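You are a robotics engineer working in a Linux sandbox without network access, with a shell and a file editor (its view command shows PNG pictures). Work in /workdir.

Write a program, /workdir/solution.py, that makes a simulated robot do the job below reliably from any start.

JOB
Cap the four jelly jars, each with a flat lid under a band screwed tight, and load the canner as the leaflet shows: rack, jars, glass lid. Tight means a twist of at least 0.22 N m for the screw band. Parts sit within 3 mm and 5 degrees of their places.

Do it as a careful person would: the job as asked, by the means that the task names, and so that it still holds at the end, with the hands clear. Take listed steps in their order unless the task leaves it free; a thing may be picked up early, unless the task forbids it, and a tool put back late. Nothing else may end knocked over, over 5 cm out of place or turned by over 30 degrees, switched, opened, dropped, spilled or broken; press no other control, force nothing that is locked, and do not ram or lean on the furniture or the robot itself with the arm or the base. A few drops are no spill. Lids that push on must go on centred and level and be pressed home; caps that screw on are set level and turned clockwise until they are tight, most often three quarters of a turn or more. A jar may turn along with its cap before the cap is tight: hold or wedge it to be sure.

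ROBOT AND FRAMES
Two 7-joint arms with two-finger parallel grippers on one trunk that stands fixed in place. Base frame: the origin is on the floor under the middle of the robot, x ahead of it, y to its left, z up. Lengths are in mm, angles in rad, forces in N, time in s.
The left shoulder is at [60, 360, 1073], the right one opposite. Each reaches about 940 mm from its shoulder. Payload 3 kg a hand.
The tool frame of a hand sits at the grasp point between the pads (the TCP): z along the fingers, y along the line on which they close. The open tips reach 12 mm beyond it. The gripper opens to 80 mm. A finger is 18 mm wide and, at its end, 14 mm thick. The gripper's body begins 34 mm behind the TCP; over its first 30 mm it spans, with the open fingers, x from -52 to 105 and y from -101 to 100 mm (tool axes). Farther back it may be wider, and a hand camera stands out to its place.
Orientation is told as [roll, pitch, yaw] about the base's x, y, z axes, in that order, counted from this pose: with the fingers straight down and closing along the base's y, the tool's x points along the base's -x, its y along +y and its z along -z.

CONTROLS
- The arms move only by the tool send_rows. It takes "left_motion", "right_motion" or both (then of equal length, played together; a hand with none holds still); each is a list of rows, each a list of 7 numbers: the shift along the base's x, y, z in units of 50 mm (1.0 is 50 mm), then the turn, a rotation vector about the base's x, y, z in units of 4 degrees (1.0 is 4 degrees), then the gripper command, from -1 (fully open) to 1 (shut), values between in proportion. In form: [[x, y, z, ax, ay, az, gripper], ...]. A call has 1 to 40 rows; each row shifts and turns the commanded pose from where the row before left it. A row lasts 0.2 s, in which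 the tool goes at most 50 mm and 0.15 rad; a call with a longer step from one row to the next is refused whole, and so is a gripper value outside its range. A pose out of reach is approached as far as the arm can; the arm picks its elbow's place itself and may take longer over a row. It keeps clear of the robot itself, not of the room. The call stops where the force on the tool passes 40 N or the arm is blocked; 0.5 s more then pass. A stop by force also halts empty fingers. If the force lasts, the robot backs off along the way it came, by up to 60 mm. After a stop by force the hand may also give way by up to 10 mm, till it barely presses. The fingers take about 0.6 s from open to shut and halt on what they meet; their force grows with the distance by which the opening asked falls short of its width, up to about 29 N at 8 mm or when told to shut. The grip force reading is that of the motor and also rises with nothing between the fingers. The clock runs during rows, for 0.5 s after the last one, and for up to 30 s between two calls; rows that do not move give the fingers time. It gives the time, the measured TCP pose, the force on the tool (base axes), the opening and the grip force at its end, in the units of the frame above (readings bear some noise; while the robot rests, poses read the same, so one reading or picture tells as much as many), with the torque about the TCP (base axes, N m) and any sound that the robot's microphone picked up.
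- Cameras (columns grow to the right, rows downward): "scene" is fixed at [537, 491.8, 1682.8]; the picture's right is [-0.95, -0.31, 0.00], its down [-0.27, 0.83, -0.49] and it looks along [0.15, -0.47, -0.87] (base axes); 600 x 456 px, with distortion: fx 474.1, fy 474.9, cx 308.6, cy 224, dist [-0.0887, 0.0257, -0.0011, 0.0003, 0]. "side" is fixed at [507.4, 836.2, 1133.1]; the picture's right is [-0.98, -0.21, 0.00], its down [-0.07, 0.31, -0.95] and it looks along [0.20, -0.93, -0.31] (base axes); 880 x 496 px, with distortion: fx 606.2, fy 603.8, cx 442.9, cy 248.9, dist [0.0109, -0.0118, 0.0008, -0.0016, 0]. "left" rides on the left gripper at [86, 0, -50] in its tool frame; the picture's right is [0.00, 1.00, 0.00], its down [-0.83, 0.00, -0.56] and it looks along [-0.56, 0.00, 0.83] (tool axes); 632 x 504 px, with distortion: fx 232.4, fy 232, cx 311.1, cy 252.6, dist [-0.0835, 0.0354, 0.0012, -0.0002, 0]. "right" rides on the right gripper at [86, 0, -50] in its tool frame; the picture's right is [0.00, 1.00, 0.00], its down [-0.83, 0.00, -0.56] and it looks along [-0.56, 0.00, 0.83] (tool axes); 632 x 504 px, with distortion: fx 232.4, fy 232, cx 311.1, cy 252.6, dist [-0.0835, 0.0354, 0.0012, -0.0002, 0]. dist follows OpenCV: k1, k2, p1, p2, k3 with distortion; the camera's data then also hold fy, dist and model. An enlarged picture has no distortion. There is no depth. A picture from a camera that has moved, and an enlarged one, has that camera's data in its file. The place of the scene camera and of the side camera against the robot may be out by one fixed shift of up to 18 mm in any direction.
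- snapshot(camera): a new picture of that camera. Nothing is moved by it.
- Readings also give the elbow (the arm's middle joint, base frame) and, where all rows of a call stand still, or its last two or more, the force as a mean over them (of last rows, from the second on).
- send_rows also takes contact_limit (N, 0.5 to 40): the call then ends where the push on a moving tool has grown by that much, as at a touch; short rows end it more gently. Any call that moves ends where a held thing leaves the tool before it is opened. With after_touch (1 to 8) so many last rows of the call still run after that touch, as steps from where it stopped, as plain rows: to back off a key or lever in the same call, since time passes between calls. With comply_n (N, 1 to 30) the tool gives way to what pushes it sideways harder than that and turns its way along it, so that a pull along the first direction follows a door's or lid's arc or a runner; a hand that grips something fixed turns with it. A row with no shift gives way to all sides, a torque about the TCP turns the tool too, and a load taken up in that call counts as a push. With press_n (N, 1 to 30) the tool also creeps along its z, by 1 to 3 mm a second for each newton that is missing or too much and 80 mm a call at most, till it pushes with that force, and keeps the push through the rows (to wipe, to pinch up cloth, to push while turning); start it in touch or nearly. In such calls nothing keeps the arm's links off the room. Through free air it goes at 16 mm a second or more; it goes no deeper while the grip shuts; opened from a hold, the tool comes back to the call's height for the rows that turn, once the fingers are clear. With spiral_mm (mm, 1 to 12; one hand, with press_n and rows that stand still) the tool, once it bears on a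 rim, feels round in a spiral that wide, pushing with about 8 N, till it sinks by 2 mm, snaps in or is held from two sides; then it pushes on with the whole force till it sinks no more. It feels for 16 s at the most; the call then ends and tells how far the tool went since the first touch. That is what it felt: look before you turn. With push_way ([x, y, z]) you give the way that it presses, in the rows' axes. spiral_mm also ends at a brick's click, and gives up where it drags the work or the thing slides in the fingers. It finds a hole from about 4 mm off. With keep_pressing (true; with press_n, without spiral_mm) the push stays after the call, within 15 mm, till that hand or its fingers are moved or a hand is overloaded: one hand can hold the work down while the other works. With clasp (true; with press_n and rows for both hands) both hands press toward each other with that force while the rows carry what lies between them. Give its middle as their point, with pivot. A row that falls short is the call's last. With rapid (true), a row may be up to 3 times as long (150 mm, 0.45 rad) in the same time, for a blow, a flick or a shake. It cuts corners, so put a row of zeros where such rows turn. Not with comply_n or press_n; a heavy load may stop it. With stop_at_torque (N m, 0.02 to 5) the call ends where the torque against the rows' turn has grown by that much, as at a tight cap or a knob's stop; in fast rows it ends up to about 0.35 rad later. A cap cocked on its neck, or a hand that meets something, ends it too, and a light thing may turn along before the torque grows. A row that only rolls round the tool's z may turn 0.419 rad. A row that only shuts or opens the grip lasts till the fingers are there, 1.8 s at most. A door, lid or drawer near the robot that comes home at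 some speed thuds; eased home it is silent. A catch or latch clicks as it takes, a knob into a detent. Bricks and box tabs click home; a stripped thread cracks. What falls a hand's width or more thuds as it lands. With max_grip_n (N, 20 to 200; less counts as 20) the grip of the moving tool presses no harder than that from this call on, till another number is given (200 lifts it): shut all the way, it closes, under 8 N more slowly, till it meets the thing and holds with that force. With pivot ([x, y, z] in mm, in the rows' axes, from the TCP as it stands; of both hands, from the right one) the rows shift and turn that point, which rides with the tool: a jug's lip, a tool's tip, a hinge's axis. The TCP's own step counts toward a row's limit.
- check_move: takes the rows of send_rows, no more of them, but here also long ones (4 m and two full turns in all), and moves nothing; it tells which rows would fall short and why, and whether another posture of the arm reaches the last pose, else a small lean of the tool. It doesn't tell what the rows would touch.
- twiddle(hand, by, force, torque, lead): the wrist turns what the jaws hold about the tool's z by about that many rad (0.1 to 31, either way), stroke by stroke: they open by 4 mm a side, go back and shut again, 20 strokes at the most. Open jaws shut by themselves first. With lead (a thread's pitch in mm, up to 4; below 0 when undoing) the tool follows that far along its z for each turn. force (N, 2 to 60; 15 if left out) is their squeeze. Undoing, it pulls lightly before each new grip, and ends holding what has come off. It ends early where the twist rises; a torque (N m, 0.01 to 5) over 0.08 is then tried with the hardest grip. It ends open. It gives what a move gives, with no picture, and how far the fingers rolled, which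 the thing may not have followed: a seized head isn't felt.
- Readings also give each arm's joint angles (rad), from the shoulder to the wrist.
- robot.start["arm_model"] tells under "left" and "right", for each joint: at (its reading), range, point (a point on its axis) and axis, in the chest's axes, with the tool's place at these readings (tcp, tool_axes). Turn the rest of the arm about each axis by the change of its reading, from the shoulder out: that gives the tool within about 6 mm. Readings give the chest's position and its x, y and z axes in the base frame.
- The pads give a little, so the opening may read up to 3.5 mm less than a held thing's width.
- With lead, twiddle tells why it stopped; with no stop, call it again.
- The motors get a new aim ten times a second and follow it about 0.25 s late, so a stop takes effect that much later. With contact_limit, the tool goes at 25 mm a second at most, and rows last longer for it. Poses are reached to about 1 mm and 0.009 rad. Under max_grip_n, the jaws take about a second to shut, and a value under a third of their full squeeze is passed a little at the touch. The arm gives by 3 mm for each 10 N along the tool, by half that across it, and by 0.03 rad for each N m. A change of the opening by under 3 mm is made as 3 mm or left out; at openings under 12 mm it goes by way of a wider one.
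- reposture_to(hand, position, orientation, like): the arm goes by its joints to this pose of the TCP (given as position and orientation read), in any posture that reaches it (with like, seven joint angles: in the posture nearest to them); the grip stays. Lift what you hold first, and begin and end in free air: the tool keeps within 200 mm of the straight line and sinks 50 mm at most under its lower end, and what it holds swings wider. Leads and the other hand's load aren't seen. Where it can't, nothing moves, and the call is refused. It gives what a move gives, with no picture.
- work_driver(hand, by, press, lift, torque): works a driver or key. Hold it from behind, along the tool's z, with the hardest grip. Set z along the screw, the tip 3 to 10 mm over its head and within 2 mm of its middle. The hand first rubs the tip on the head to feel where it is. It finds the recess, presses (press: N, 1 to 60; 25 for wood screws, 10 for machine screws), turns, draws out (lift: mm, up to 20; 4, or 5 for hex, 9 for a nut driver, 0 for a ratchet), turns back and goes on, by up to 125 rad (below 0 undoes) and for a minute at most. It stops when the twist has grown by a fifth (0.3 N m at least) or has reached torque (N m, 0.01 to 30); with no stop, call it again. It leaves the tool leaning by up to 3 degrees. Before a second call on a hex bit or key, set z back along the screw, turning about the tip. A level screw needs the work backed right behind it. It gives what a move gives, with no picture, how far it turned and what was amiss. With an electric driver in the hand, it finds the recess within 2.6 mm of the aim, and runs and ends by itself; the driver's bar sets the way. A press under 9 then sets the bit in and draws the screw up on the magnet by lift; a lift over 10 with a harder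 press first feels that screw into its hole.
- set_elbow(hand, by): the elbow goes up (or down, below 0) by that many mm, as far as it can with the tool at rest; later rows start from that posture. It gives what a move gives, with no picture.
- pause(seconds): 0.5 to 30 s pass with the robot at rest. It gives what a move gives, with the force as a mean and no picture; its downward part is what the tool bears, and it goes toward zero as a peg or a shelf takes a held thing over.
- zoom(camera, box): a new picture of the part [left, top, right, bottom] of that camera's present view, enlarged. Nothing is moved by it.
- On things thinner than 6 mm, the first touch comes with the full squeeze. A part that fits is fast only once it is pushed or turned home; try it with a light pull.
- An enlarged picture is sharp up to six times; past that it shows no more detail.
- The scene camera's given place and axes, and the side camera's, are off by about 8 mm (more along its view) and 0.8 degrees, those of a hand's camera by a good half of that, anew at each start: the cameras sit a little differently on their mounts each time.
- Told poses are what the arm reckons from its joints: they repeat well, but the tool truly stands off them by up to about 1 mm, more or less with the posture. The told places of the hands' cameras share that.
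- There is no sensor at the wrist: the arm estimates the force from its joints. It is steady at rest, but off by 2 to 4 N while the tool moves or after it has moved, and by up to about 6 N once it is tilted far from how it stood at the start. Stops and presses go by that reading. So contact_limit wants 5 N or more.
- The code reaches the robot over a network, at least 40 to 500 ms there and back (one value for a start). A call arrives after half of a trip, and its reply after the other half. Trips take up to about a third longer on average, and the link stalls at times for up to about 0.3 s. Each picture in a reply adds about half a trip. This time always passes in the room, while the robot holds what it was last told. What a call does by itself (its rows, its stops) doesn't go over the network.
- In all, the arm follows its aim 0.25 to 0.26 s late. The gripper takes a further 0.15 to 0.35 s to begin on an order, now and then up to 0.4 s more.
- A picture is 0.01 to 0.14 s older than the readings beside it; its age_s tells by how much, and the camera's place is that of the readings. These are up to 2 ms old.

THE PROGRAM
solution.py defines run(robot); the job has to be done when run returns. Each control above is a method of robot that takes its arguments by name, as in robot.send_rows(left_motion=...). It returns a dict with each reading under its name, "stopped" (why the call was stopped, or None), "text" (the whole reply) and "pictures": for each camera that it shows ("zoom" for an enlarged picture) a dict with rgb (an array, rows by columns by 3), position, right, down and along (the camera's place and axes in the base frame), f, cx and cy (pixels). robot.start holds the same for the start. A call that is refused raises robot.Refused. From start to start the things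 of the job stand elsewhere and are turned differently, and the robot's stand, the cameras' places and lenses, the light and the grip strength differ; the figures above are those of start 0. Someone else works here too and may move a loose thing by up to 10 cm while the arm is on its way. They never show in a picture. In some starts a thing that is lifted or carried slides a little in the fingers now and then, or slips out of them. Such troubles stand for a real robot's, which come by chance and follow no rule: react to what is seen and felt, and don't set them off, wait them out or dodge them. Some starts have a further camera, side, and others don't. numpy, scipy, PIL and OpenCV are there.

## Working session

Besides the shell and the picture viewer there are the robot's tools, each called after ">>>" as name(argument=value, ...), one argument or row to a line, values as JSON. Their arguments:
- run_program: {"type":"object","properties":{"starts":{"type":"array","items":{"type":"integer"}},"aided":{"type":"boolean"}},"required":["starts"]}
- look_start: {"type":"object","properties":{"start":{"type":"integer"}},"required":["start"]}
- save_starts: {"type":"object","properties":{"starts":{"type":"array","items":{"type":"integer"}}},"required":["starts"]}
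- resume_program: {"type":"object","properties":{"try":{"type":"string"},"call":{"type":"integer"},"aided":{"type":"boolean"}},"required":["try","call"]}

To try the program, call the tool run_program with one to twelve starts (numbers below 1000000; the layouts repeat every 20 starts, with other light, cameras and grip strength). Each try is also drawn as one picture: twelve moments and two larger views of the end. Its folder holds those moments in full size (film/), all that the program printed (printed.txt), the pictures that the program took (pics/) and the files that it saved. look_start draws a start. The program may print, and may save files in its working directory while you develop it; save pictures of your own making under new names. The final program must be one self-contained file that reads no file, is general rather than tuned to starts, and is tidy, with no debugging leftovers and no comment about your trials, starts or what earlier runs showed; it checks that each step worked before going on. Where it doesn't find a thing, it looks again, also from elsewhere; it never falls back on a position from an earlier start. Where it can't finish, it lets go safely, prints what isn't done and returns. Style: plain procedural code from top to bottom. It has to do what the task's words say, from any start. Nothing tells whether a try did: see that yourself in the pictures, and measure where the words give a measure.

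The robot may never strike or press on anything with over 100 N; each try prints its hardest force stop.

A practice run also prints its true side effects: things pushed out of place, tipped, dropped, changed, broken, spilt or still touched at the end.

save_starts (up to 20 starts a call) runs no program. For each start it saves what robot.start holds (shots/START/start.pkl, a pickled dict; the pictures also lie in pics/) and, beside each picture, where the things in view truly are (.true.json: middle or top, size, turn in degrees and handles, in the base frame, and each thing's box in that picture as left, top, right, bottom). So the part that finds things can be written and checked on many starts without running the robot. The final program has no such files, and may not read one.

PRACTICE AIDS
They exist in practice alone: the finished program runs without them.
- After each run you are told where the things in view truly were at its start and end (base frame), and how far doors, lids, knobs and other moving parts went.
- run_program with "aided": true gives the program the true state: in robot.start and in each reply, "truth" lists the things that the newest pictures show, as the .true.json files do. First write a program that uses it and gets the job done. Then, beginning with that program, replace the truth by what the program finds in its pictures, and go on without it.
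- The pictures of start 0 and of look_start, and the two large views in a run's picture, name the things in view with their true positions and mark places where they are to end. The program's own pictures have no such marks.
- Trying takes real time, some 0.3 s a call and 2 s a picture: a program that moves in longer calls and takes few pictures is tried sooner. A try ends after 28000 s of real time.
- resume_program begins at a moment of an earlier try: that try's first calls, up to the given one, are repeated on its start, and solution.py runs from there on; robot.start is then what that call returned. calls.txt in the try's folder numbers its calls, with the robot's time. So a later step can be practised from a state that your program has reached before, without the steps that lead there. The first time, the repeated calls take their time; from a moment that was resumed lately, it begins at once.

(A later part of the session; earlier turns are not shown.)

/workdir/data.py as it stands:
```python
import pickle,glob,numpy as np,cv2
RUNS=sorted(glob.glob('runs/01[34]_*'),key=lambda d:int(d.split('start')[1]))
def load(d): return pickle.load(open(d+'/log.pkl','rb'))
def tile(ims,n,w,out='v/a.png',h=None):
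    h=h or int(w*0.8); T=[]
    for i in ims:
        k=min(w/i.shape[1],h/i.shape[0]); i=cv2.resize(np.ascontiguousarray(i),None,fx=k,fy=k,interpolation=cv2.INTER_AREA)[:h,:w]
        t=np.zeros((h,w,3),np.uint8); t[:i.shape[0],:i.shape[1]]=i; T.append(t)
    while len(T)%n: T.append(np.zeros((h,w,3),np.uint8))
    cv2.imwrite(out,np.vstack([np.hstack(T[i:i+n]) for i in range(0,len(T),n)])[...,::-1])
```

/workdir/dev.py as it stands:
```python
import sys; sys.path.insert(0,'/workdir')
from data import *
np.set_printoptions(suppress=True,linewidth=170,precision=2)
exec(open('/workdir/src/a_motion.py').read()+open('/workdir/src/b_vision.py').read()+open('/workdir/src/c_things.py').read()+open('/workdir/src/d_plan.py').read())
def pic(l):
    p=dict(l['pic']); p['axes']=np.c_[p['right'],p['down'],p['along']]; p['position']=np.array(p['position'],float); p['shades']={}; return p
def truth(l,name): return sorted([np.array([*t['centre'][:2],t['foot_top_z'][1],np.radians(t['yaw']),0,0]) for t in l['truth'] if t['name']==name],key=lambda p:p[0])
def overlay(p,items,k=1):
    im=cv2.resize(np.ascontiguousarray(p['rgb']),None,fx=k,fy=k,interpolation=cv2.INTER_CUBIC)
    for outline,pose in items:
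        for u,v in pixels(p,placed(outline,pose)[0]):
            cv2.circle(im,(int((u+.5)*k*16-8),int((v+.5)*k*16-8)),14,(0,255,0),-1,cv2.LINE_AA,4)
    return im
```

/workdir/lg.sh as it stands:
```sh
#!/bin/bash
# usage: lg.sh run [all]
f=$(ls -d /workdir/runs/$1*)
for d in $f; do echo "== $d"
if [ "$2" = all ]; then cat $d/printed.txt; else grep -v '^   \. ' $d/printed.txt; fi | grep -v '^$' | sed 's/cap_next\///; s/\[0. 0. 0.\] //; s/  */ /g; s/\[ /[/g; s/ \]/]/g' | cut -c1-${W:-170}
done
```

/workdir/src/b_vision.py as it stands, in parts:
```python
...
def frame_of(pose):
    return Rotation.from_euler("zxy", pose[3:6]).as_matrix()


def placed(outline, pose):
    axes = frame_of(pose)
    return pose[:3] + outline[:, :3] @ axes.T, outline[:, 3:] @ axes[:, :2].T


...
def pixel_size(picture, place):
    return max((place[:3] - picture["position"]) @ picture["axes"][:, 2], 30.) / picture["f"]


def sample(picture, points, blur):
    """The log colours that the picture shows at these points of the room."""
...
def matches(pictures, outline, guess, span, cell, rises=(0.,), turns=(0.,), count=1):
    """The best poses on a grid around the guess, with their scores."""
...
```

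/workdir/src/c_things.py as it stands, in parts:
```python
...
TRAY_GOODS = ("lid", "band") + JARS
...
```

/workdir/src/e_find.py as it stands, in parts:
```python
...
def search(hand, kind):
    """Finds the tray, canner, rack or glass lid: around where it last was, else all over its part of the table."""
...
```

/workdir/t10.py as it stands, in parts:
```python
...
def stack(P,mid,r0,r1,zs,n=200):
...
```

```bash
cd /workdir; ./lg.sh 020 | grep -E '==|Setback|Error|Done|Not done|PLAN|MOUNT'
```

```text
== /workdir/runs/020_start1
MOUNT [5.13 -5.22 -6.22 0.43 0.51 0.49 765.59] 23 [0.15 0.21 0.43]
MOUNT [1.69 -1.31 -5.04 -0.07 0.71 0.52 752.62] 70 [0.14 0.26 1.49]
PLAN right rack merit 4.00 gap 4.00 grip 76.00 lean 0.00 yaw -0.03
PLAN left capped merit 3.50 gap 4.00 grip 3.50 lean 0.00 yaw 0.53
PLAN left capped merit 3.50 gap 4.00 grip 3.50 lean 0.00 yaw 1.02
PLAN left capped merit 3.50 gap 4.00 grip 3.50 lean 0.00 yaw 1.02
PLAN left capped merit 1.60 gap 4.00 grip 6.00 lean -0.14 yaw -2.83
PLAN right glass merit 4.00 gap 4.00 grip 30.00 lean 0.00 yaw -0.03
Done: the jars are capped and the canner is loaded.
== /workdir/runs/020_start13
MOUNT [-1.07 1.34 2.25 -0.28 -0.01 -0.55 765.71] 23 [0.11 0.19 0.32]
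MOUNT [0.64 7.26 -5.69 0.46 0.01 1.2 752.85] 71 [0.16 0.25 1.05]
PLAN right rack merit 4.00 gap 4.00 grip 76.00 lean 0.00 yaw -1.36
PLAN right capped merit 1.60 gap 4.00 grip 6.00 lean -0.14 yaw -1.08
PLAN left capped merit -0.60 gap 2.49 grip 6.00 lean -0.21 yaw -2.62
PLAN left capped merit 2.30 gap 4.00 grip 6.00 lean -0.07 yaw -3.39
Setback: the capped has moved.
Setback: not all four jars are in the rack.
Setback: not all four jars are in the rack.
Setback: not all four jars are in the rack.
Setback: not all four jars are in the rack.
Setback: not all four jars are in the rack.
Setback: not all four jars are in the rack.
Setback: not all four jars are in the rack.
Setback: not all four jars are in the rack.
Setback: not all four jars are in the rack.
Not done: loading the jars, putting the glass lid on.
== /workdir/runs/020_start19
MOUNT [-1.07 3.81 -1.25 0.3 -0.7 -0.01 766.08] 24 [0.17 0.24 0.38]
MOUNT [-4.16 6.46 -4.93 -0.16 0.65 -0.2 752.29] 71 [0.11 0.18 1.42]
PLAN right rack merit 4.00 gap 4.00 grip 76.00 lean 0.00 yaw -0.03
Setback: the canner has moved.
Setback: the canner has moved.
PLAN right rack merit 4.00 gap 4.00 grip 76.00 lean 0.00 yaw -0.66
Setback: the rack has moved.
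PLAN right rack merit 0.16 gap 0.16 grip 76.00 lean 0.00 yaw 1.58
Setback: the rack has moved.
PLAN right rack merit 4.00 gap 4.00 grip 76.00 lean 0.00 yaw -0.66
Setback: the rack has moved.
PLAN right rack merit 0.15 gap 0.15 grip 76.00 lean 0.00 yaw -0.66
Setback: the rack has moved.
PLAN right rack merit 0.06 gap 0.06 grip 76.00 lean 0.00 yaw -0.52
Setback: the rack has moved.
PLAN right rack merit 0.26 gap 0.26 grip 76.00 lean 0.00 yaw -0.80
Setback: the rack has moved.
PLAN right rack merit 0.20 gap 0.20 grip 76.00 lean 0.00 yaw 0.53
Setback: the rack has moved.
PLAN right rack merit -0.06 gap -0.06 grip 76.00 lean 0.00 yaw -0.66
Setback: there is no room to grip the rack.
Not done: putting the rack in, loading the jars, putting the glass lid on.
== /workdir/runs/020_start2
MOUNT [1.75 4.13 7.73 -0.45 0.05 0.16 765.97] 23 [0.17 0.25 0.32]
MOUNT [-1.84 4.47 0.9 -0.68 -0.26 0.22 752.25] 69 [0.11 0.19 0.53]
PLAN right rack merit 3.30 gap 4.00 grip 76.00 lean -0.07 yaw 2.77
PLAN right capped merit -1.00 gap 2.09 grip 6.00 lean -0.21 yaw 2.98
PLAN left capped merit 1.28 gap 3.67 grip 6.00 lean -0.14 yaw -2.55
PLAN left capped merit 3.50 gap 4.00 grip 3.50 lean 0.00 yaw -2.27
PLAN left capped merit 3.40 gap 3.90 grip 3.50 lean 0.00 yaw -2.06
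PLAN right glass merit 3.30 gap 4.00 grip 30.00 lean -0.07 yaw 0.67
Setback: the canner is not where it was.
PLAN right glass merit 3.30 gap 4.00 grip 30.00 lean -0.07 yaw 2.98
Setback: the glass did not come to rest at its place.
Setback: the canner is not where it was.
Setback: the canner is not where it was.
Setback: the canner is not where it was.
Setback: the canner is not where it was.
Setback: the canner is not where it was.
Setback: the canner is not where it was.
PLAN right glass merit 2.95 gap 4.00 grip 30.00 lean -0.10 yaw 2.70
Setback: the glass has moved.
Setback: the canner is not where it was.
Not done: putting the glass lid on.
```

```bash
cd /workdir; W=175 ./lg.sh 020_start19 | sed -n '/place_rack/,$p' | head -24; echo; W=175 ./lg.sh 020_start2 | sed -n '/place_glass/,$p' | head -32
```

```text
FIT 28 place_rack/calibrate_right/search rack [651.45 -245.96 742.58] [-3.4 0. 0.] d[1.4 -1. -3.4] s0.72/212 | [654.0, -248.0] 834.0 y-93.0 t0
MOUNT [-4.16 6.46 -4.93 -0.16 0.65 -0.2 752.29] 71 [0.11 0.18 1.42]
FIT 42 place_rack/refresh/search canner [732.62 -26.18 848.51] [0.7 0. 0.] d[0.1 0.2 -1.5] s0.81/224 | [732.0, -26.0] 850.0 y0.0 t0
FIT 44 place_rack/refresh/search rack [654.38 -248.52 750.44] [-3.4 0. 0.] d[-0.6 -1. -1.6] s0.73/212 | [654.0, -248.0] 834.0 y-93.0 t0
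FIT 46 place_rack/locate canner [732.63 -26.58 849.01] [0.3 0. 0.] d[0. -0.4 0.5] s0.94/204 | [732.0, -26.0] 850.0 y0.0 t0
FIT 48 place_rack/pick/locate rack [654.69 -248.08 751.37] [-3.4 0. 0.] d[0.3 0.4 0.9] s0.83/212 | [654.0, -248.0] 834.0 y-93.0 t0
PLAN right rack merit 4.00 gap 4.00 grip 76.00 lean 0.00 yaw -0.03
FIT 51 place_rack/pick/take_hold/check_unmoved rack [655. -247.9 751.83] [-3.4 0. 0.] d[0.3 0.2 0.5] s0.85/212 | [654.0, -248.0] 834.0 y-93.0 t0
FIT 59 place_rack/put/held_pose rack [732.98 -27.79 869.33] [0.4 0.2 -0.5] d[-0.3 -0.7 1.4] s0.69/212 | [733.0, -27.0] 951.0 y-90.0 t0
FIT 60 place_rack/put/check_unmoved canner [736.17 -26.71 854.82] [0.6 0. 0.] d[3.5 -0.1 5.8] s0.64/64 | [732.0, -26.0] 850.0 y0.0 t0
Setback: the canner has moved.
FIT 67 place_rack/refresh/search canner [677.86 -39.1 849.59] [26.1 0. 0.] d[2.7 -5. -0.4] s0.52/224 | [732.0, -26.0] 850.0 y0.0 t0
FIT 69 place_rack/locate canner [686.07 -41.86 855.3] [30.2 0. 0.] d[8.2 -2.8 5.7] s0.46/79 | [732.0, -26.0] 850.0 y0.0 t0
FIT 71 place_rack/put/held_pose rack [685.84 -42.59 874.92] [30.4 0.3 -0.6] d[-0.2 -1.4 1.6] s0.74/212 | [685.0, -42.0] 957.0 y-60.0 t0
FIT 72 place_rack/put/check_unmoved canner [691.78 -38.3 863.16] [26. 0. 0.] d[5.7 3.6 7.9] s0.57/67 | [732.0, -26.0] 850.0 y0.0 t0
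Setback: the canner has moved.
FIT 80 recover/put_back/put/held_pose rack [654.8 -249.27 787.79] [-3.3 -0.1 -0.6] d[0.1 -0.8 0.9] s0.76/212 | [654.0, -249.0] 870.0 y-94.0 t0
FIT 88 place_rack/refresh/search canner [732.74 -26.39 848.35] [0.4 0. 0.] d[-3.3 0.5 4.3] s0.84/224 | [732.0, -26.0] 850.0 y0.0 t0
FIT 90 place_rack/refresh/search rack [734.89 -15.82 736.54] [-11.3 0. 0.] d[-0.3 0.6 -5.8] s0.57/212 | [654.0, -248.0] 834.0 y-94.0 t0
FIT 92 place_rack/locate canner [732.65 -26.55 849.1] [0.8 0. 0.] d[-0.1 -0.2 0.8] s0.84/224 | [732.0, -26.0] 850.0 y0.0 t0
FIT 94 place_rack/locate rack [735.3 -8.84 736.82] [-11. 0. 0.] d[0.4 7. 0.3] s0.49/194 | [654.0, -248.0] 834.0 y-94.0 t0
FIT 96 place_rack/pick/locate rack [731.92 0.59 747.5] [-12.7 0. 0.] d[-3.4 9.4 10.7] s0.47/185 | [654.0, -248.0] 834.0 y-94.0 t0
PLAN right rack merit 4.00 gap 4.00 grip 76.00 lean 0.00 yaw -0.66
FIT 99 place_rack/pick/take_hold/check_unmoved rack [736.25 7. 751.45] [-12.7 0. 0.] d[4.3 6.4 4.] s0.60/181 | [654.0, -248.0] 834.0 y-94.0 t0

FIT 178 place_glass/refresh/search canner [771.19 13.79 848.13] [1.9 0. 0.] d[0.2 0.6 -1.9] s0.78/224 | [771.0, 14.0] 850.0 y2.0 t0
FIT 180 place_glass/refresh/search glass [840.65 -400.22 757.4] d[0.6 -0.2 -1.6] s0.94/170 | [840.0, -400.0] 793.0 y-90.0 t0
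FIT 182 place_glass/locate canner [771.45 13.76 848.28] [1.8 0. 0.] d[0.3 -0. 0.2] s0.86/224 | [771.0, 14.0] 850.0 y2.0 t0
FIT 184 place_glass/pick/locate glass [840.78 -400.04 757.93] d[0.1 0.2 0.5] s0.99/170 | [840.0, -400.0] 793.0 y-90.0 t0
PLAN right glass merit 3.30 gap 4.00 grip 30.00 lean -0.07 yaw 0.67
FIT 187 place_glass/pick/take_hold/check_unmoved glass [840.73 -399.96 758.12] d[-0.1 0.1 0.2] s0.92/170 | [840.0, -400.0] 793.0 y-90.0 t0
FIT 195 place_glass/put/held_pose glass [771.21 13.63 875.52] [124.3 -0.3 -0.4] d[0.7 -0.9 0.9] s0.88/170 | [771.0, 14.0] 911.0 y34.0 t0
FIT 196 place_glass/put/check_unmoved canner [771.45 13.76 848.28] [1.8 0. 0.] ds0.00/10 | [771.0, 14.0] 850.0 y2.0 t0
FIT 204 place_glass/locate canner [771.45 13.76 848.28] [1.8 0. 0.] ds0.00/15 | [771.0, 14.0] 850.0 y2.0 t0
FIT 206 place_glass/locate canner [771.45 13.76 848.28] [1.8 0. 0.] ds0.00/14 | [771.0, 14.0] 850.0 y2.0 t0
Setback: the canner is not where it was.
FIT 214 place_glass/refresh/search canner [764.3 13.89 863.84] [-0.1 0. 0.] d[-2.2 0.1 1.8] s0.54/224 | [771.0, 14.0] 850.0 y2.0 t0
FIT 216 place_glass/refresh/search glass [771.4 13.66 851.27] d[-0.4 -0.2 -2.6] s0.74/170 | [771.0, 14.0] 886.0 y35.0 t0
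FIT 218 place_glass/locate canner [772.7 13.43 858.09] [1. 0. 0.] d[8.4 -0.5 -5.7] s0.61/196 | [771.0, 14.0] 850.0 y2.0 t0
FIT 220 place_glass/locate glass [771.32 13.64 851.36] d[-0.1 -0. 0.1] s0.93/80 | [771.0, 14.0] 886.0 y35.0 t0
FIT 222 place_glass/pick/locate glass [771.37 13.64 851.42] d[0.1 -0. 0.1] s0.91/80 | [771.0, 14.0] 886.0 y35.0 t0
PLAN right glass merit 3.30 gap 4.00 grip 30.00 lean -0.07 yaw 2.98
FIT 225 place_glass/pick/take_hold/check_unmoved glass [771.54 13.74 851.02] d[0.2 0.1 -0.4] s0.94/80 | [771.0, 14.0] 886.0 y35.0 t0
FIT 233 place_glass/put/held_pose glass [772.9 13.02 882.47] [-0. -0.2 -0.1] d[0. -0.3 -0.4] s0.89/170 | [773.0, 13.0] 917.0 y35.0 t0
FIT 234 place_glass/put/check_unmoved canner [772.7 13.43 858.09] [1. 0. 0.] ds0.00/3 | [771.0, 14.0] 850.0 y2.0 t0
Setback: the glass did not come to rest at its place.
FIT 245 place_glass/refresh/search canner [771.24 13.87 848.57] [2.1 0. 0.] d[1. 0.4 -1.4] s0.62/224 | [771.0, 14.0] 850.0 y2.0 t0
FIT 247 place_glass/locate canner [771.24 13.87 848.57] [2.1 0. 0.] ds0.00/0 | [771.0, 14.0] 850.0 y2.0 t0
FIT 249 place_glass/locate canner [771.24 13.87 848.57] [2.1 0. 0.] ds0.00/4 | [771.0, 14.0] 850.0 y2.0 t0
Setback: the canner is not where it was.
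FIT 256 recover/put_back/put/held_pose glass [771.58 12.89 874.21] [-8. -0.2 -0.1] d[-0.2 -0.2 -0.5] s0.89/170 | [772.0, 13.0] 909.0 y27.0 t0
FIT 264 place_glass/refresh/search canner [772.96 19.55 845.55] [5.5 0. 0.] d[-0.8 -1.8 -4.5] s0.54/224 | [771.0, 14.0] 850.0 y2.0 t0
FIT 266 place_glass/refresh/search glass [772.17 13.42 851.17] d[-0.8 1.4 3.6] s0.72/170 | [772.0, 14.0] 886.0 y26.0 t0
FIT 268 place_glass/locate canner [772.96 19.55 845.55] [5.5 0. 0.] ds0.00/15 | [771.0, 14.0] 850.0 y2.0 t0
FIT 270 place_glass/locate canner [772.96 19.55 845.55] [5.5 0. 0.] ds0.00/13 | [771.0, 14.0] 850.0 y2.0 t0
Setback: the canner is not where it was.
FIT 278 place_glass/refresh/search canner [772.79 19.45 845.86] [5.3 0. 0.] d[-0.2 -0.1 -4.1] s0.51/224 | [771.0, 14.0] 850.0 y2.0 t0
```

```bash
cd /workdir; W=175 ./lg.sh 020_start13 | sed -n '/PLAN right rack/,$p' | sed 's/load_jar\///' | head -48
```

```text
PLAN right rack merit 4.00 gap 4.00 grip 76.00 lean 0.00 yaw -1.36
FIT 51 place_rack/pick/take_hold/check_unmoved rack [654.13 -271.15 752.01] [1.9 0. 0.] d[-0.1 -0.5 0.7] s0.79/212 | [654.0, -271.0] 834.0 y-88.0 t0
FIT 59 place_rack/put/held_pose rack [771.65 -20.89 869.27] [3.6 0.3 0.1] d[-0. -0.8 1.7] s0.71/212 | [772.0, -20.0] 952.0 y-86.0 t0
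FIT 60 place_rack/put/check_unmoved canner [773.11 -22.23 848.95] [3.8 0. 0.] d[0.4 -2. 0.3] s0.81/86 | [773.0, -20.0] 850.0 y4.0 t0
FIT 68 place_rack/locate canner [772.91 -20.41 848.78] [3.6 0. 0.] d[0.2 -0.2 0.2] s0.88/224 | [773.0, -20.0] 850.0 y4.0 t0
FIT 70 place_rack/locate rack [773.26 -20.88 756.36] [3.7 0. 0.] d[0.6 -0.6 1.7] s0.78/212 | [773.0, -20.0] 838.0 y-86.0 t0
FIT 72 locate canner [772.43 -20.57 848.94] [3.9 0. 0.] d[-0.5 -0.2 0.2] s0.91/224 | [773.0, -20.0] 850.0 y4.0 t0
FIT 74 locate rack [772.81 -21. 756.22] [3.7 0. 0.] d[-0.4 -0.1 -0.1] s0.82/212 | [773.0, -20.0] 838.0 y-86.0 t0
FIT 76 pick/locate capped [623.17 165.73 812.83] d[0.3 0.3 2.8] s0.95/150 | [623.0, 167.0] 814.0 y-88.0 t0
PLAN right capped merit 1.60 gap 4.00 grip 6.00 lean -0.14 yaw -1.08
FIT 79 pick/take_hold/check_unmoved capped [623.34 165.3 813.] d[0.2 -0.4 0.2] s0.94/150 | [623.0, 167.0] 814.0 y-88.0 t0
FIT 87 put/held_pose capped [816.46 -59.67 927.14] [216.5 -0.2 -0.4] d[1.6 -0.8 0.8] s0.98/168 | [817.0, -60.0] 928.0 y128.0 t0
FIT 88 put/check_unmoved rack [772.55 -20.76 755.61] [3.9 0. 0.] d[-0.3 0.2 -0.6] s0.78/110 | [773.0, -20.0] 838.0 y-86.0 t0
FIT 96 locate capped [815.98 -59.12 819.4] d[0.6 -0.8 3.2] s0.85/150 | [816.0, -59.0] 817.0 y129.0 t0
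FIT 99 locate canner [773.1 -19.93 849.9] [4.2 0. 0.] d[0.7 0.6 1.] s0.83/224 | [773.0, -20.0] 850.0 y4.0 t0
FIT 101 locate rack [773.2 -20.78 756.87] [4. 0. 0.] d[0.4 0.2 0.7] s0.86/198 | [773.0, -21.0] 838.0 y-86.0 t0
FIT 103 pick/locate capped [863.51 174.82 813.64] d[-0.8 -0.8 -0.4] s0.92/150 | [863.0, 175.0] 814.0 y-88.0 t0
PLAN left capped merit -0.60 gap 2.49 grip 6.00 lean -0.21 yaw -2.62
FIT 106 pick/take_hold/check_unmoved capped [863.04 174.21 813.46] d[-0.5 -0.6 -0.2] s0.92/150 | [863.0, 175.0] 814.0 y-88.0 t0
FIT 114 put/held_pose capped [809.78 20.62 927.04] [-8.1 0.4 -0.1] d[-0.4 -0.9 0.8] s0.95/167 | [810.0, 22.0] 927.0 y-96.0 t0
FIT 115 put/check_unmoved rack [773.4 -21.46 756.81] [3.9 0. 0.] d[0.2 -0.7 -0.1] s0.83/78 | [773.0, -21.0] 838.0 y-86.0 t0
FIT 123 locate capped [809.9 21.14 816.95] d[-0.4 -0.7 0.1] s0.87/150 | [810.0, 22.0] 817.0 y-96.0 t0
FIT 125 locate canner [773.36 -20.18 849.92] [4.2 0. 0.] d[0.3 -0.2 0.] s0.91/205 | [773.0, -20.0] 850.0 y4.0 t0
FIT 127 locate rack [773.06 -20.63 756.98] [3.8 0. 0.] d[-0.1 0.1 0.1] s0.87/182 | [773.0, -21.0] 838.0 y-86.0 t0
FIT 129 pick/locate capped [771.08 185.13 822.18] d[-11.6 14.6 8.2] s0.68/150 | [767.0, 197.0] 814.0 y-88.0 t0
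PLAN left capped merit 2.30 gap 4.00 grip 6.00 lean -0.07 yaw -3.39
FIT 132 pick/take_hold/check_unmoved capped [776.26 191.14 825.62] d[5.2 6. 3.4] s0.60/150 | [767.0, 197.0] 814.0 y-88.0 t0
Setback: the capped has moved.
FIT 141 refresh/search canner [773.37 -19.82 849.67] [4.4 0. 0.] d[0. 0.4 -0.3] s0.84/224 | [773.0, -20.0] 850.0 y4.0 t0
FIT 143 take_stock/refresh/search tray [740.54 253.35 761.31] [2.1 0. 0.] d[2.5 4.8 6.8] s0.71/168 | [740.0, 254.0] 763.0 y-88.0 t0
GOODS 149 band[858,342,768] band[778,338,768] band[618,332,768] band[698,335,768] jar[703,168,814] jar[768,197,814] lid[620,248,762] lid[701,252,762] lid[781,255,762] lid[861,
GOODS 153 capped[811,21,822] capped[818,-61,810]
GOODS 159 band[858,342,768] band[778,338,768] band[616,332,768] band[698,335,768] jar[703,170,814] jar[768,197,810] lid[620,248,762] lid[701,252,762] lid[781,255,762] lid[860,
GOODS 163 capped[811,23,814] capped[818,-61,810]
GOODS 169 band[858,342,768] band[778,338,768] band[618,332,768] band[698,335,768] jar[703,168,810] jar[769,197,810] jar[810,22,818] lid[620,250,762] lid[701,252,762] lid[781,2
GOODS 173 capped[811,21,822] capped[816,-61,814]
FIT 175 locate rack [773.23 -20.95 756.94] [3.9 0. 0.] d[-0.1 -1.1 1.3] s0.92/178 | [773.0, -21.0] 838.0 y-86.0 t0
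FIT 177 locate capped [809.97 21.46 816.76] d[-0.8 0.5 -5.2] s0.91/150 | [810.0, 22.0] 817.0 y-96.0 t0
FIT 179 locate capped [815.55 -58.79 816.85] d[-0.3 1.8 2.8] s0.94/150 | [816.0, -59.0] 817.0 y129.0 t0
Setback: not all four jars are in the rack.
FIT 187 refresh/search canner [773.4 -19.83 849.99] [4.1 0. 0.] d[0. -0. -0.] s0.81/224 | [773.0, -20.0] 850.0 y4.0 t0
FIT 189 take_stock/refresh/search tray [740.62 251.73 760.51] [2.3 0. 0.] d[2.3 3. 6.] s0.68/168 | [740.0, 254.0] 763.0 y-88.0 t0
GOODS 195 band[858,342,768] band[778,338,768] band[618,332,768] band[698,335,768] jar[703,168,814] jar[768,197,814] lid[620,248,762] lid[702,252,762] lid[781,255,762] lid[861,
GOODS 199 capped[811,21,822] capped[818,-61,810]
GOODS 205 band[858,342,768] band[778,338,768] band[618,332,768] band[698,335,768] jar[703,170,810] jar[768,196,814] lid[620,248,762] lid[702,252,762] lid[781,255,762] lid[860,
GOODS 209 capped[811,23,814] capped[816,-61,814]
GOODS 215 band[858,342,768] band[778,338,768] band[618,332,768] band[698,335,768] jar[703,168,810] jar[770,197,810] jar[810,22,818] lid[620,250,762] lid[700,252,762] lid[781,2
GOODS 219 capped[811,21,822] capped[816,-61,814]
```

```bash
cd /workdir; cat > t14.py <<'EOF'
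from dev import *
import json
def logpics(run,keep=lambda l:True):
    L=[l for l in load(run) if 'pose' in l and keep(l)]
    J={f:json.load(open(f)) for f in glob.glob(run+'/pics/*_zoom.json')}
    for l in L:
        p=l['pic']
        f=[f for f,j in J.items() if abs(j['f']-p['f'])<1e-2 and abs(j['cx']-p['cx'])<1e-2 and abs(j['cy']-p['cy'])<1e-2 and np.allclose(j['right'],p['right'],atol=1e-4) and np.allclose(j['along'],p['along'],atol=1e-4) and abs(j['age_s']-p['age_s'])<1e-4]
        if not f: continue
        l['file']=f[0][:-5]+'.png'
        yield l
def rgb(l):
    p=dict(l['pic']); p['rgb']=cv2.imread(l['file'])[...,::-1].copy(); p['shades']={}; return p
EOF
cat > t16.py <<'EOF'
from t14 import *
def agreement(picture,outline,pose):
    points,normals=placed(outline,pose)
    along=np.cross(frame_of(pose)[:,2],normals)
    step=max(0.5,1.5*pixel_size(picture,pose))
    c=sample(picture,points[:,None]+step*np.stack([normals,-normals,along,-along],1),1.2)
    a,b=np.nan_to_num(((c[:,::2]-c[:,1::2])**2).sum(-1)).T
    return np.mean((a-b)/(a+b+0.004))
R={}
for run in sorted(glob.glob('runs/020_*')):
    for l in logpics(run):
        if len(l['outline'])<20 or not l['truth']: continue
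        p=rgb(l); t=l['truth'][0]; err=np.hypot(*(l['pose'][:2]-t['centre'][:2]))
        cell=0.6 if l['kind'] in TRAY_GOODS else 1.2
        g=matches([p],l['outline'],l['pose'],cell,cell)[0][1]
        R.setdefault((l['kind'],l['where'].split('/')[-1],err<4.5),[]).append((l['support'],g,agreement(p,l['outline'],l['pose'])))
for k in sorted(R):
    v=np.array(R[k]); print(k,len(v),'support',np.percentile(v[:,0],[0,50,100]),'grid',np.percentile(v[:,1],[0,50,100]),'agree',np.percentile(v[:,2],[0,50,100]))
EOF
time python3 t16.py; ls runs/020_start13/pics | wc -l; grep -c zoom runs/020_start13/calls.txt
```

```text
('canner', 'check_unmoved', np.False_) 2 support [0.57 0.6  0.63] grid [0.38 0.65 0.92] agree [0.37 0.66 0.94]
('canner', 'check_unmoved', np.True_) 3 support [0.64 0.69 0.81] grid [0.9  0.91 0.94] agree [0.88 0.92 0.93]
('canner', 'locate', np.False_) 2 support [0.46 0.56 0.67] grid [0.17 0.4  0.62] agree [0.16 0.41 0.66]
('canner', 'locate', np.True_) 30 support [0.61 0.88 0.95] grid [0.44 0.85 0.89] agree [0.42 0.87 0.91]
('canner', 'search', np.False_) 9 support [0.5  0.54 0.63] grid [0.17 0.48 0.57] agree [0.19 0.54 0.66]
('canner', 'search', np.True_) 28 support [0.62 0.81 0.86] grid [0.62 0.81 0.85] agree [0.64 0.84 0.88]
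('capped', 'check_unmoved', np.False_) 1 support [0.6 0.6 0.6] grid [0.39 0.39 0.39] agree [0.34 0.34 0.34]
('capped', 'check_unmoved', np.True_) 10 support [0.86 0.92 0.96] grid [0.63 0.69 0.74] agree [0.71 0.75 0.79]
('capped', 'held_pose', np.True_) 10 support [0.89 0.94 0.98] grid [0.53 0.63 0.82] agree [0.56 0.7  0.87]
('capped', 'locate', np.False_) 1 support [0.68 0.68 0.68] grid [0.23 0.23 0.23] agree [0.23 0.23 0.23]
('capped', 'locate', np.True_) 38 support [0.85 0.91 0.97] grid [0.77 0.82 0.89] agree [0.81 0.85 0.91]
('glass', 'check_unmoved', np.False_) 1 support [0.5 0.5 0.5] grid [0.31 0.31 0.31] agree [0.27 0.27 0.27]
('glass', 'check_unmoved', np.True_) 3 support [0.92 0.94 0.96] grid [0.79 0.79 0.82] agree [0.81 0.82 0.84]
('glass', 'held_pose', np.True_) 4 support [0.88 0.89 0.89] grid [0.67 0.67 0.68] agree [0.68 0.7  0.73]
('glass', 'locate', np.False_) 2 support [0.61 0.64 0.67] grid [0.58 0.58 0.58] agree [0.55 0.56 0.56]
('glass', 'locate', np.True_) 5 support [0.91 0.98 0.99] grid [0.84 0.9  0.94] agree [0.87 0.92 0.96]
('glass', 'search', np.False_) 1 support [0.54 0.54 0.54] grid [0.53 0.53 0.53] agree [0.5 0.5 0.5]
('glass', 'search', np.True_) 9 support [0.69 0.73 0.95] grid [0.64 0.66 0.91] agree [0.65 0.69 0.94]
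('rack', 'check_unmoved', np.False_) 7 support [0.46 0.49 0.6 ] grid [0.06 0.08 0.1 ] agree [0.06 0.07 0.09]
('rack', 'check_unmoved', np.True_) 14 support [0.78 0.82 0.91] grid [0.66 0.82 0.91] agree [0.69 0.85 0.94]
('rack', 'held_pose', np.True_) 6 support [0.69 0.71 0.76] grid [0.55 0.61 0.67] agree [0.6  0.62 0.71]
('rack', 'locate', np.False_) 19 support [0.44 0.48 0.56] grid [0.12 0.16 0.18] agree [0.12 0.14 0.18]
('rack', 'locate', np.True_) 27 support [0.78 0.88 0.94] grid [0.83 0.91 0.94] agree [0.9  0.94 0.96]
('rack', 'search', np.False_) 10 support [0.49 0.57 0.76] grid [0.19 0.2  0.85] agree [0.18 0.19 0.86]
('rack', 'search', np.True_) 6 support [0.7  0.74 0.79] grid [0.77 0.82 0.85] agree [0.81 0.81 0.84]
('tray', 'search', np.True_) 13 support [0.58 0.71 0.79] grid [0.76 0.77 0.8 ] agree [0.7  0.75 0.82]
460
226
real	0m12.726s
user	0m11.277s
sys	0m1.319s
```

```bash
cd /workdir; python3 - <<'EOF'
import re,glob,numpy as np
for d in sorted(glob.glob('runs/020*')):
    E=[]
    for l in open(d+'/printed.txt'):
        m=re.search(r'/lower [lr] \[.*?\] e\[(.*?)\]',l)
        if m and 'NOTE' not in l: E.append([float(x) for x in m[1].split()])
    E=np.array(E); r=np.hypot(E[:,0],E[:,1]); print(d,len(E),E.std(0).round(2),np.percentile(r,[50,90,100]).round(2))
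EOF
./lg.sh 020_start2 all | sed -n '/ 5[0-9] t.*place_rack/,/ 124 t/p' | grep -v FIT | sed 's/load_jar\///; s/place_rack\///; s/NOTE.*/NOTE/' | cut -c1-135 | head -75
```

```text
runs/020_start1 30 [0.34 0.32 0.43] [0.4  0.85 0.94]
runs/020_start13 15 [0.32 0.57 0.38] [0.58 1.23 1.36]
runs/020_start19 5 [0.09 0.16 0.24] [0.32 0.43 0.51]
runs/020_start2 38 [0.35 0.35 0.41] [0.36 0.87 0.95]
 . 50 t104 pick/take_hold r [647.4 -257.3 866.8] e[1. 0.7 0.2] y2.773 l-0.068 w43.9 g0.0 F[0.2, 0.1, 1.6] M-0.07
 . 52 t106 pick/take_hold/lower r [646.6 -257.6 838.] e[0.2 0.4 -0.6] y2.773 l-0.068 w43.9 g0.0 F[-0.3, 2.1, -0.4] M-0.09
 . 53 t107 pick/take_hold/lower r [646.6 -257.7 830.4] e[0.2 0.3 -0.2] y2.773 l-0.068 w43.9 g0.1 F[-1.1, 0.6, 0.6] M-0.12
 . 54 t108 pick/take_hold/lower r [646.7 -257.9 826.3] e[0.3 0.1 -0.3] y2.765 l-0.068 w43.9 g0.0 F[-1.2, 0.8, 0.0] M-0.18
 . 55 t110 pick/take_hold/shut/set_opening r [646.7 -257.8 826.3] y2.766 l-0.068 w17.7 g44.3 F[-0.8, 1.3, 0.7] M-0.15
 . 56 t111 pick r [646.1 -258.2 841.1] e[-0.4 -0.2 -0.4] y2.765 l-0.068 w17.7 g43.9 F[-0.5, 0.3, -2.5] M-0.18
 . 57 t113 put/travel r [646.1 -257.7 943.8] e[-0.3 0.3 -0.2] y2.765 l-0.068 w17.7 g43.9 F[-0.7, 0.2, -1.3] M-0.2
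 . 58 t116 put/travel r [771.5 14.3 943.5] e[0.2 0.6 -0.5] y2.850 l-0.075 w17.7 g43.8 F[-1.3, 0.5, -2.2] M-0.06
 . 61 t123 put/lower r [771.3 13.8 840.5] e[0.1 0. -0.5] y2.841 l-0.075 w17.7 g44.2 F[-0.4, 0.4, -2.2] M-0.1
 . 62 t124 put/lower r [771.6 14.1 832.8] e[0.4 0.3 -0.2] y2.841 l-0.075 w17.7 g43.8 F[-0.3, -0.3, -1.7] M-0.3
 . 63 t126 put/lower r [772. 14.6 830.4] e[0.8 0.8 8.4] y2.844 l-0.073 w17.7 g44.3 F[-0.3, -0.1, 1.3] M0.05 NOTE
 . 64 t127 put/let_go/set_opening r [770.6 14.2 830.4] y2.843 l-0.072 w43.7 g0.0 F[0.8, -0.3, 0.6] M-0.18
 . 65 t129 put/let_go r [771.2 14.3 855.] e[-0.8 -0.3 -0.4] y2.842 l-0.072 w43.7 g0.0 F[-1.0, 1.3, -1.0] M-0.19
 . 66 t130 locate/view/travel r [771.5 14.6 877.9] e[-0.3 0.1 -0.1] y2.842 l-0.072 w43.7 g0.0 F[0.5, 0.0, 0.6] M-0.09
 . 67 t132 locate/view/travel r [744.8 17.6 1008.3] e[-0.9 -0.3 -0.1] y2.978 l-0.004 w43.7 g0.1 F[-0.8, -0.2, 0.1] M-0.01
 . 69 t134 locate/view/travel r [720.7 21.2 984.3] e[-0.3 -0.7 -0.1] y2.977 l0.002 w43.7 g0.0 F[-0.8, 0.0, -0.2] M-0.1
 . 71 t137 locate/view/travel r [745.3 17.7 1008.3] e[0.1 -0.1 -0.] y2.979 l0.004 w43.7 g0.0 F[-1.3, 0.7, 0.5] M-0.21
 . 73 t138 locate/view/travel r [719.5 21.7 985.4] e[-0.6 0. 0.2] y2.979 l0.002 w43.7 g0.0 F[-1.2, 0.2, 0.3] M-0.04
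 . 75 t141 pick/locate/view/travel r [540.9 196.3 883.5] e[-0.2 -0.3 -0.5] y2.979 l0.002 w43.7 g0.1 F[-0.1, 1.5, 0.0] M-0.06
PLAN right capped merit -1.00 gap 2.09 grip 6.00 lean -0.21 yaw 2.98
 . 77 t143 pick/take_hold/travel r [613.4 185.2 877.8] e[-0.4 -0.1 -0.2] y2.978 l-0.208 w61.6 g0.1 F[-1.8, 0.2, 0.6] M-0.04
 . 78 t144 pick/take_hold r [613.9 185.4 857.7] e[0.1 0.1 -0.3] y2.978 l-0.208 w61.6 g0.0 F[-0.5, -0.4, 0.8] M-0.18
 . 80 t147 pick/take_hold/lower r [613.6 185.3 829.4] e[-0.2 0. -0.6] y2.978 l-0.208 w61.6 g0.0 F[-2.0, 0.8, -0.3] M0.09
 . 81 t148 pick/take_hold/lower r [613.7 185. 821.8] e[-0.1 -0.3 -0.2] y2.986 l-0.208 w61.6 g0.0 F[0.3, 0.2, 0.8] M0.07
 . 82 t149 pick/take_hold/lower r [613.5 185.3 817.2] e[-0.3 0. -0.8] y2.986 l-0.208 w61.6 g0.0 F[0.5, 2.3, -0.9] M-0.16
 . 83 t151 pick/take_hold/shut/set_opening r [613.5 185.4 817.4] y2.981 l-0.208 w47.6 g44.2 F[-0.3, 1.1, -0.9] M-0.19
 . 84 t152 pick r [613.7 185.2 832.7] e[-0. -0.1 -0.1] y2.981 l-0.208 w47.6 g44.1 F[-1.1, 0.9, -2.7] M-0.09
 . 85 t154 put/travel r [613.7 185.5 931.9] e[-0. 0.2 -0.1] y2.981 l-0.208 w47.6 g44.0 F[-1.1, -0.4, -2.8] M0.05
 . 86 t157 put/travel r [811. -26.2 931.7] e[-0.4 -0.9 -0.3] y2.845 l-0.207 w47.6 g44.0 F[-1.7, -0.1, -3.2] M-0.02
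 . 89 t163 put/lower r [811.5 -26.1 831.4] e[0.3 -0.8 -0.4] y2.845 l-0.207 w47.6 g43.7 F[-1.6, 1.4, -1.8] M-0.22
 . 90 t164 put/lower r [811.9 -25.9 823.7] e[0.7 -0.6 -0.1] y2.845 l-0.207 w47.6 g43.9 F[-1.4, 1.9, -1.7] M-0.18
 . 91 t166 put/lower r [812.3 -25.7 820.5] e[1.1 -0.4 7.7] y2.834 l-0.209 w47.6 g43.9 F[-0.5, 0.7, 0.6] M-0.03 NOTE
 . 92 t168 put/let_go/set_opening r [812.3 -25.8 820.5] y2.836 l-0.209 w53.8 g0.1 F[-0.6, 0.8, 0.3] M-0.02
 . 93 t169 put/let_go r [812.3 -25.4 845.] e[0. 0.3 -0.5] y2.836 l-0.209 w53.8 g0.2 F[0.5, -0.5, 0.0] M-0.15
 . 94 t170 locate/view/travel r [812. -25.3 877.8] e[-0.3 0.3 -0.2] y2.836 l-0.209 w53.8 g0.0 F[-0.3, 0.0, -0.8] M-0.16
 . 95 t172 locate/view/travel r [740.4 -3.8 885.4] e[-0.3 -0.5 0.2] y2.841 l-0.004 w53.8 g0.1 F[0.5, 0.4, 1.0] M-0.17
 . 97 t178 park/travel r [520. -350.4 1019.1] e[0. -0.4 -0.9] y-0.000 l0.002 w53.8 g0.0 F[-1.0, 1.5, 1.3] M-0.08
 . 98 t182 locate/view/travel l [757.3 13.1 1007.2] e[0.1 -0.9 -1.5] y-0.030 l0.002 w80.1 g0.0 F[-1.6, 1.2, 0.5] M0.06
 . 100 t185 locate/view/travel l [787.2 61.6 984.3] e[-0.2 -0.1 -0.9] y1.232 l-0.002 w80.1 g0.0 F[-1.3, -2.1, -0.8] M0.03
 . 102 t188 pick/locate/view/travel l [848.1 254.6 883.7] e[0.1 1.2 -0.3] y1.649 l-0.002 w80.1 g0.2 F[-1.5, 1.6, -1.2] M0.01
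PLAN left capped merit 1.28 gap 3.67 grip 6.00 lean -0.14 yaw -2.55
 . 104 t196 pick/take_hold/travel l [853.3 180.1 877.2] e[-0.1 0.4 -1.] y-2.553 l-0.136 w61.9 g0.1 F[-0.8, 0.3, -1.6] M0.03
 . 105 t197 pick/take_hold l [853.6 180.4 858.6] e[0.2 0.7 -0.6] y-2.552 l-0.136 w61.9 g0.1 F[-2.1, 0.4, -0.3] M-0.08
 . 107 t199 pick/take_hold/lower l [853.4 180.2 831.4] e[0. 0.5 0.2] y-2.552 l-0.136 w61.9 g0.1 F[-2.8, 1.0, -2.1] M-0.02
 . 108 t201 pick/take_hold/lower l [853.5 180.4 822.9] e[0.1 0.7 -0.3] y-2.553 l-0.140 w61.9 g0.1 F[-2.3, 1.2, -0.4] M0.0
 . 109 t202 pick/take_hold/lower l [853.5 180.1 819.9] e[0.1 0.4 0.7] y-2.553 l-0.140 w61.9 g0.0 F[-2.1, 1.7, -0.7] M0.0
 . 110 t204 pick/take_hold/shut/set_opening l [853.2 179.4 819.3] y-2.550 l-0.145 w48.1 g44.0 F[-2.0, 1.4, 0.0] M-0.05
 . 111 t205 pick l [853.4 179.4 834.4] e[-0. -0.4 -0.] y-2.551 l-0.141 w48.1 g44.2 F[-4.1, 0.3, -4.8] M-0.14
 . 112 t207 put/travel l [853.6 179.8 932.2] e[0.2 0.1 0.] y-2.551 l-0.141 w48.1 g44.0 F[-0.9, 1.0, -2.8] M-0.08
 . 113 t209 put/travel l [809.1 53.9 931.8] e[-0.4 -0.5 -0.4] y-2.551 l-0.141 w48.1 g43.6 F[-1.3, 0.2, -5.4] M0.08
 . 116 t215 put/lower l [809.7 54.2 834.3] e[0.9 0.3 0.9] y-2.551 l-0.141 w48.1 g43.9 F[-1.3, 0.0, -1.9] M-0.01
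 . 117 t216 put/lower l [809.5 53.7 825.9] e[0.7 -0.2 0.5] y-2.551 l-0.141 w48.1 g44.0 F[-2.2, 0.3, -3.0] M-0.02
 . 118 t218 put/lower l [809.9 53.6 822.3] e[1.1 -0.3 7.9] y-2.550 l-0.145 w48.1 g44.5 F[-0.9, 2.3, 0.1] M0.03 NOTE
 . 119 t219 put/let_go/set_opening l [809.2 53.8 822.5] y-2.550 l-0.145 w54.1 g0.0 F[-0.4, 3.3, -0.5] M0.02
 . 120 t221 put/let_go l [808.9 54. 847.1] e[-1. 0.4 -0.2] y-2.552 l-0.141 w54.1 g0.0 F[-0.8, 2.3, 0.7] M0.0
 . 121 t222 locate/view/travel l [808.9 53.9 877.8] e[-0.7 0.2 -0.4] y-2.552 l-0.141 w54.1 g0.1 F[-1.0, 0.5, -1.2] M-0.01
 . 122 t224 locate/view/travel l [748.1 13.1 886.9] e[0. -0. 0.2] y-2.550 l0.000 w54.1 g0.1 F[-0.1, -0.2, -0.8] M-0.07
 . 124 t226 locate/view/travel l [748.9 -1.1 1010.7] e[-0.3 0.2 0.5] y-2.550 l0.000 w54.1 g0.1 F[-1.5, 2.1, -1.8] M-0.04
```

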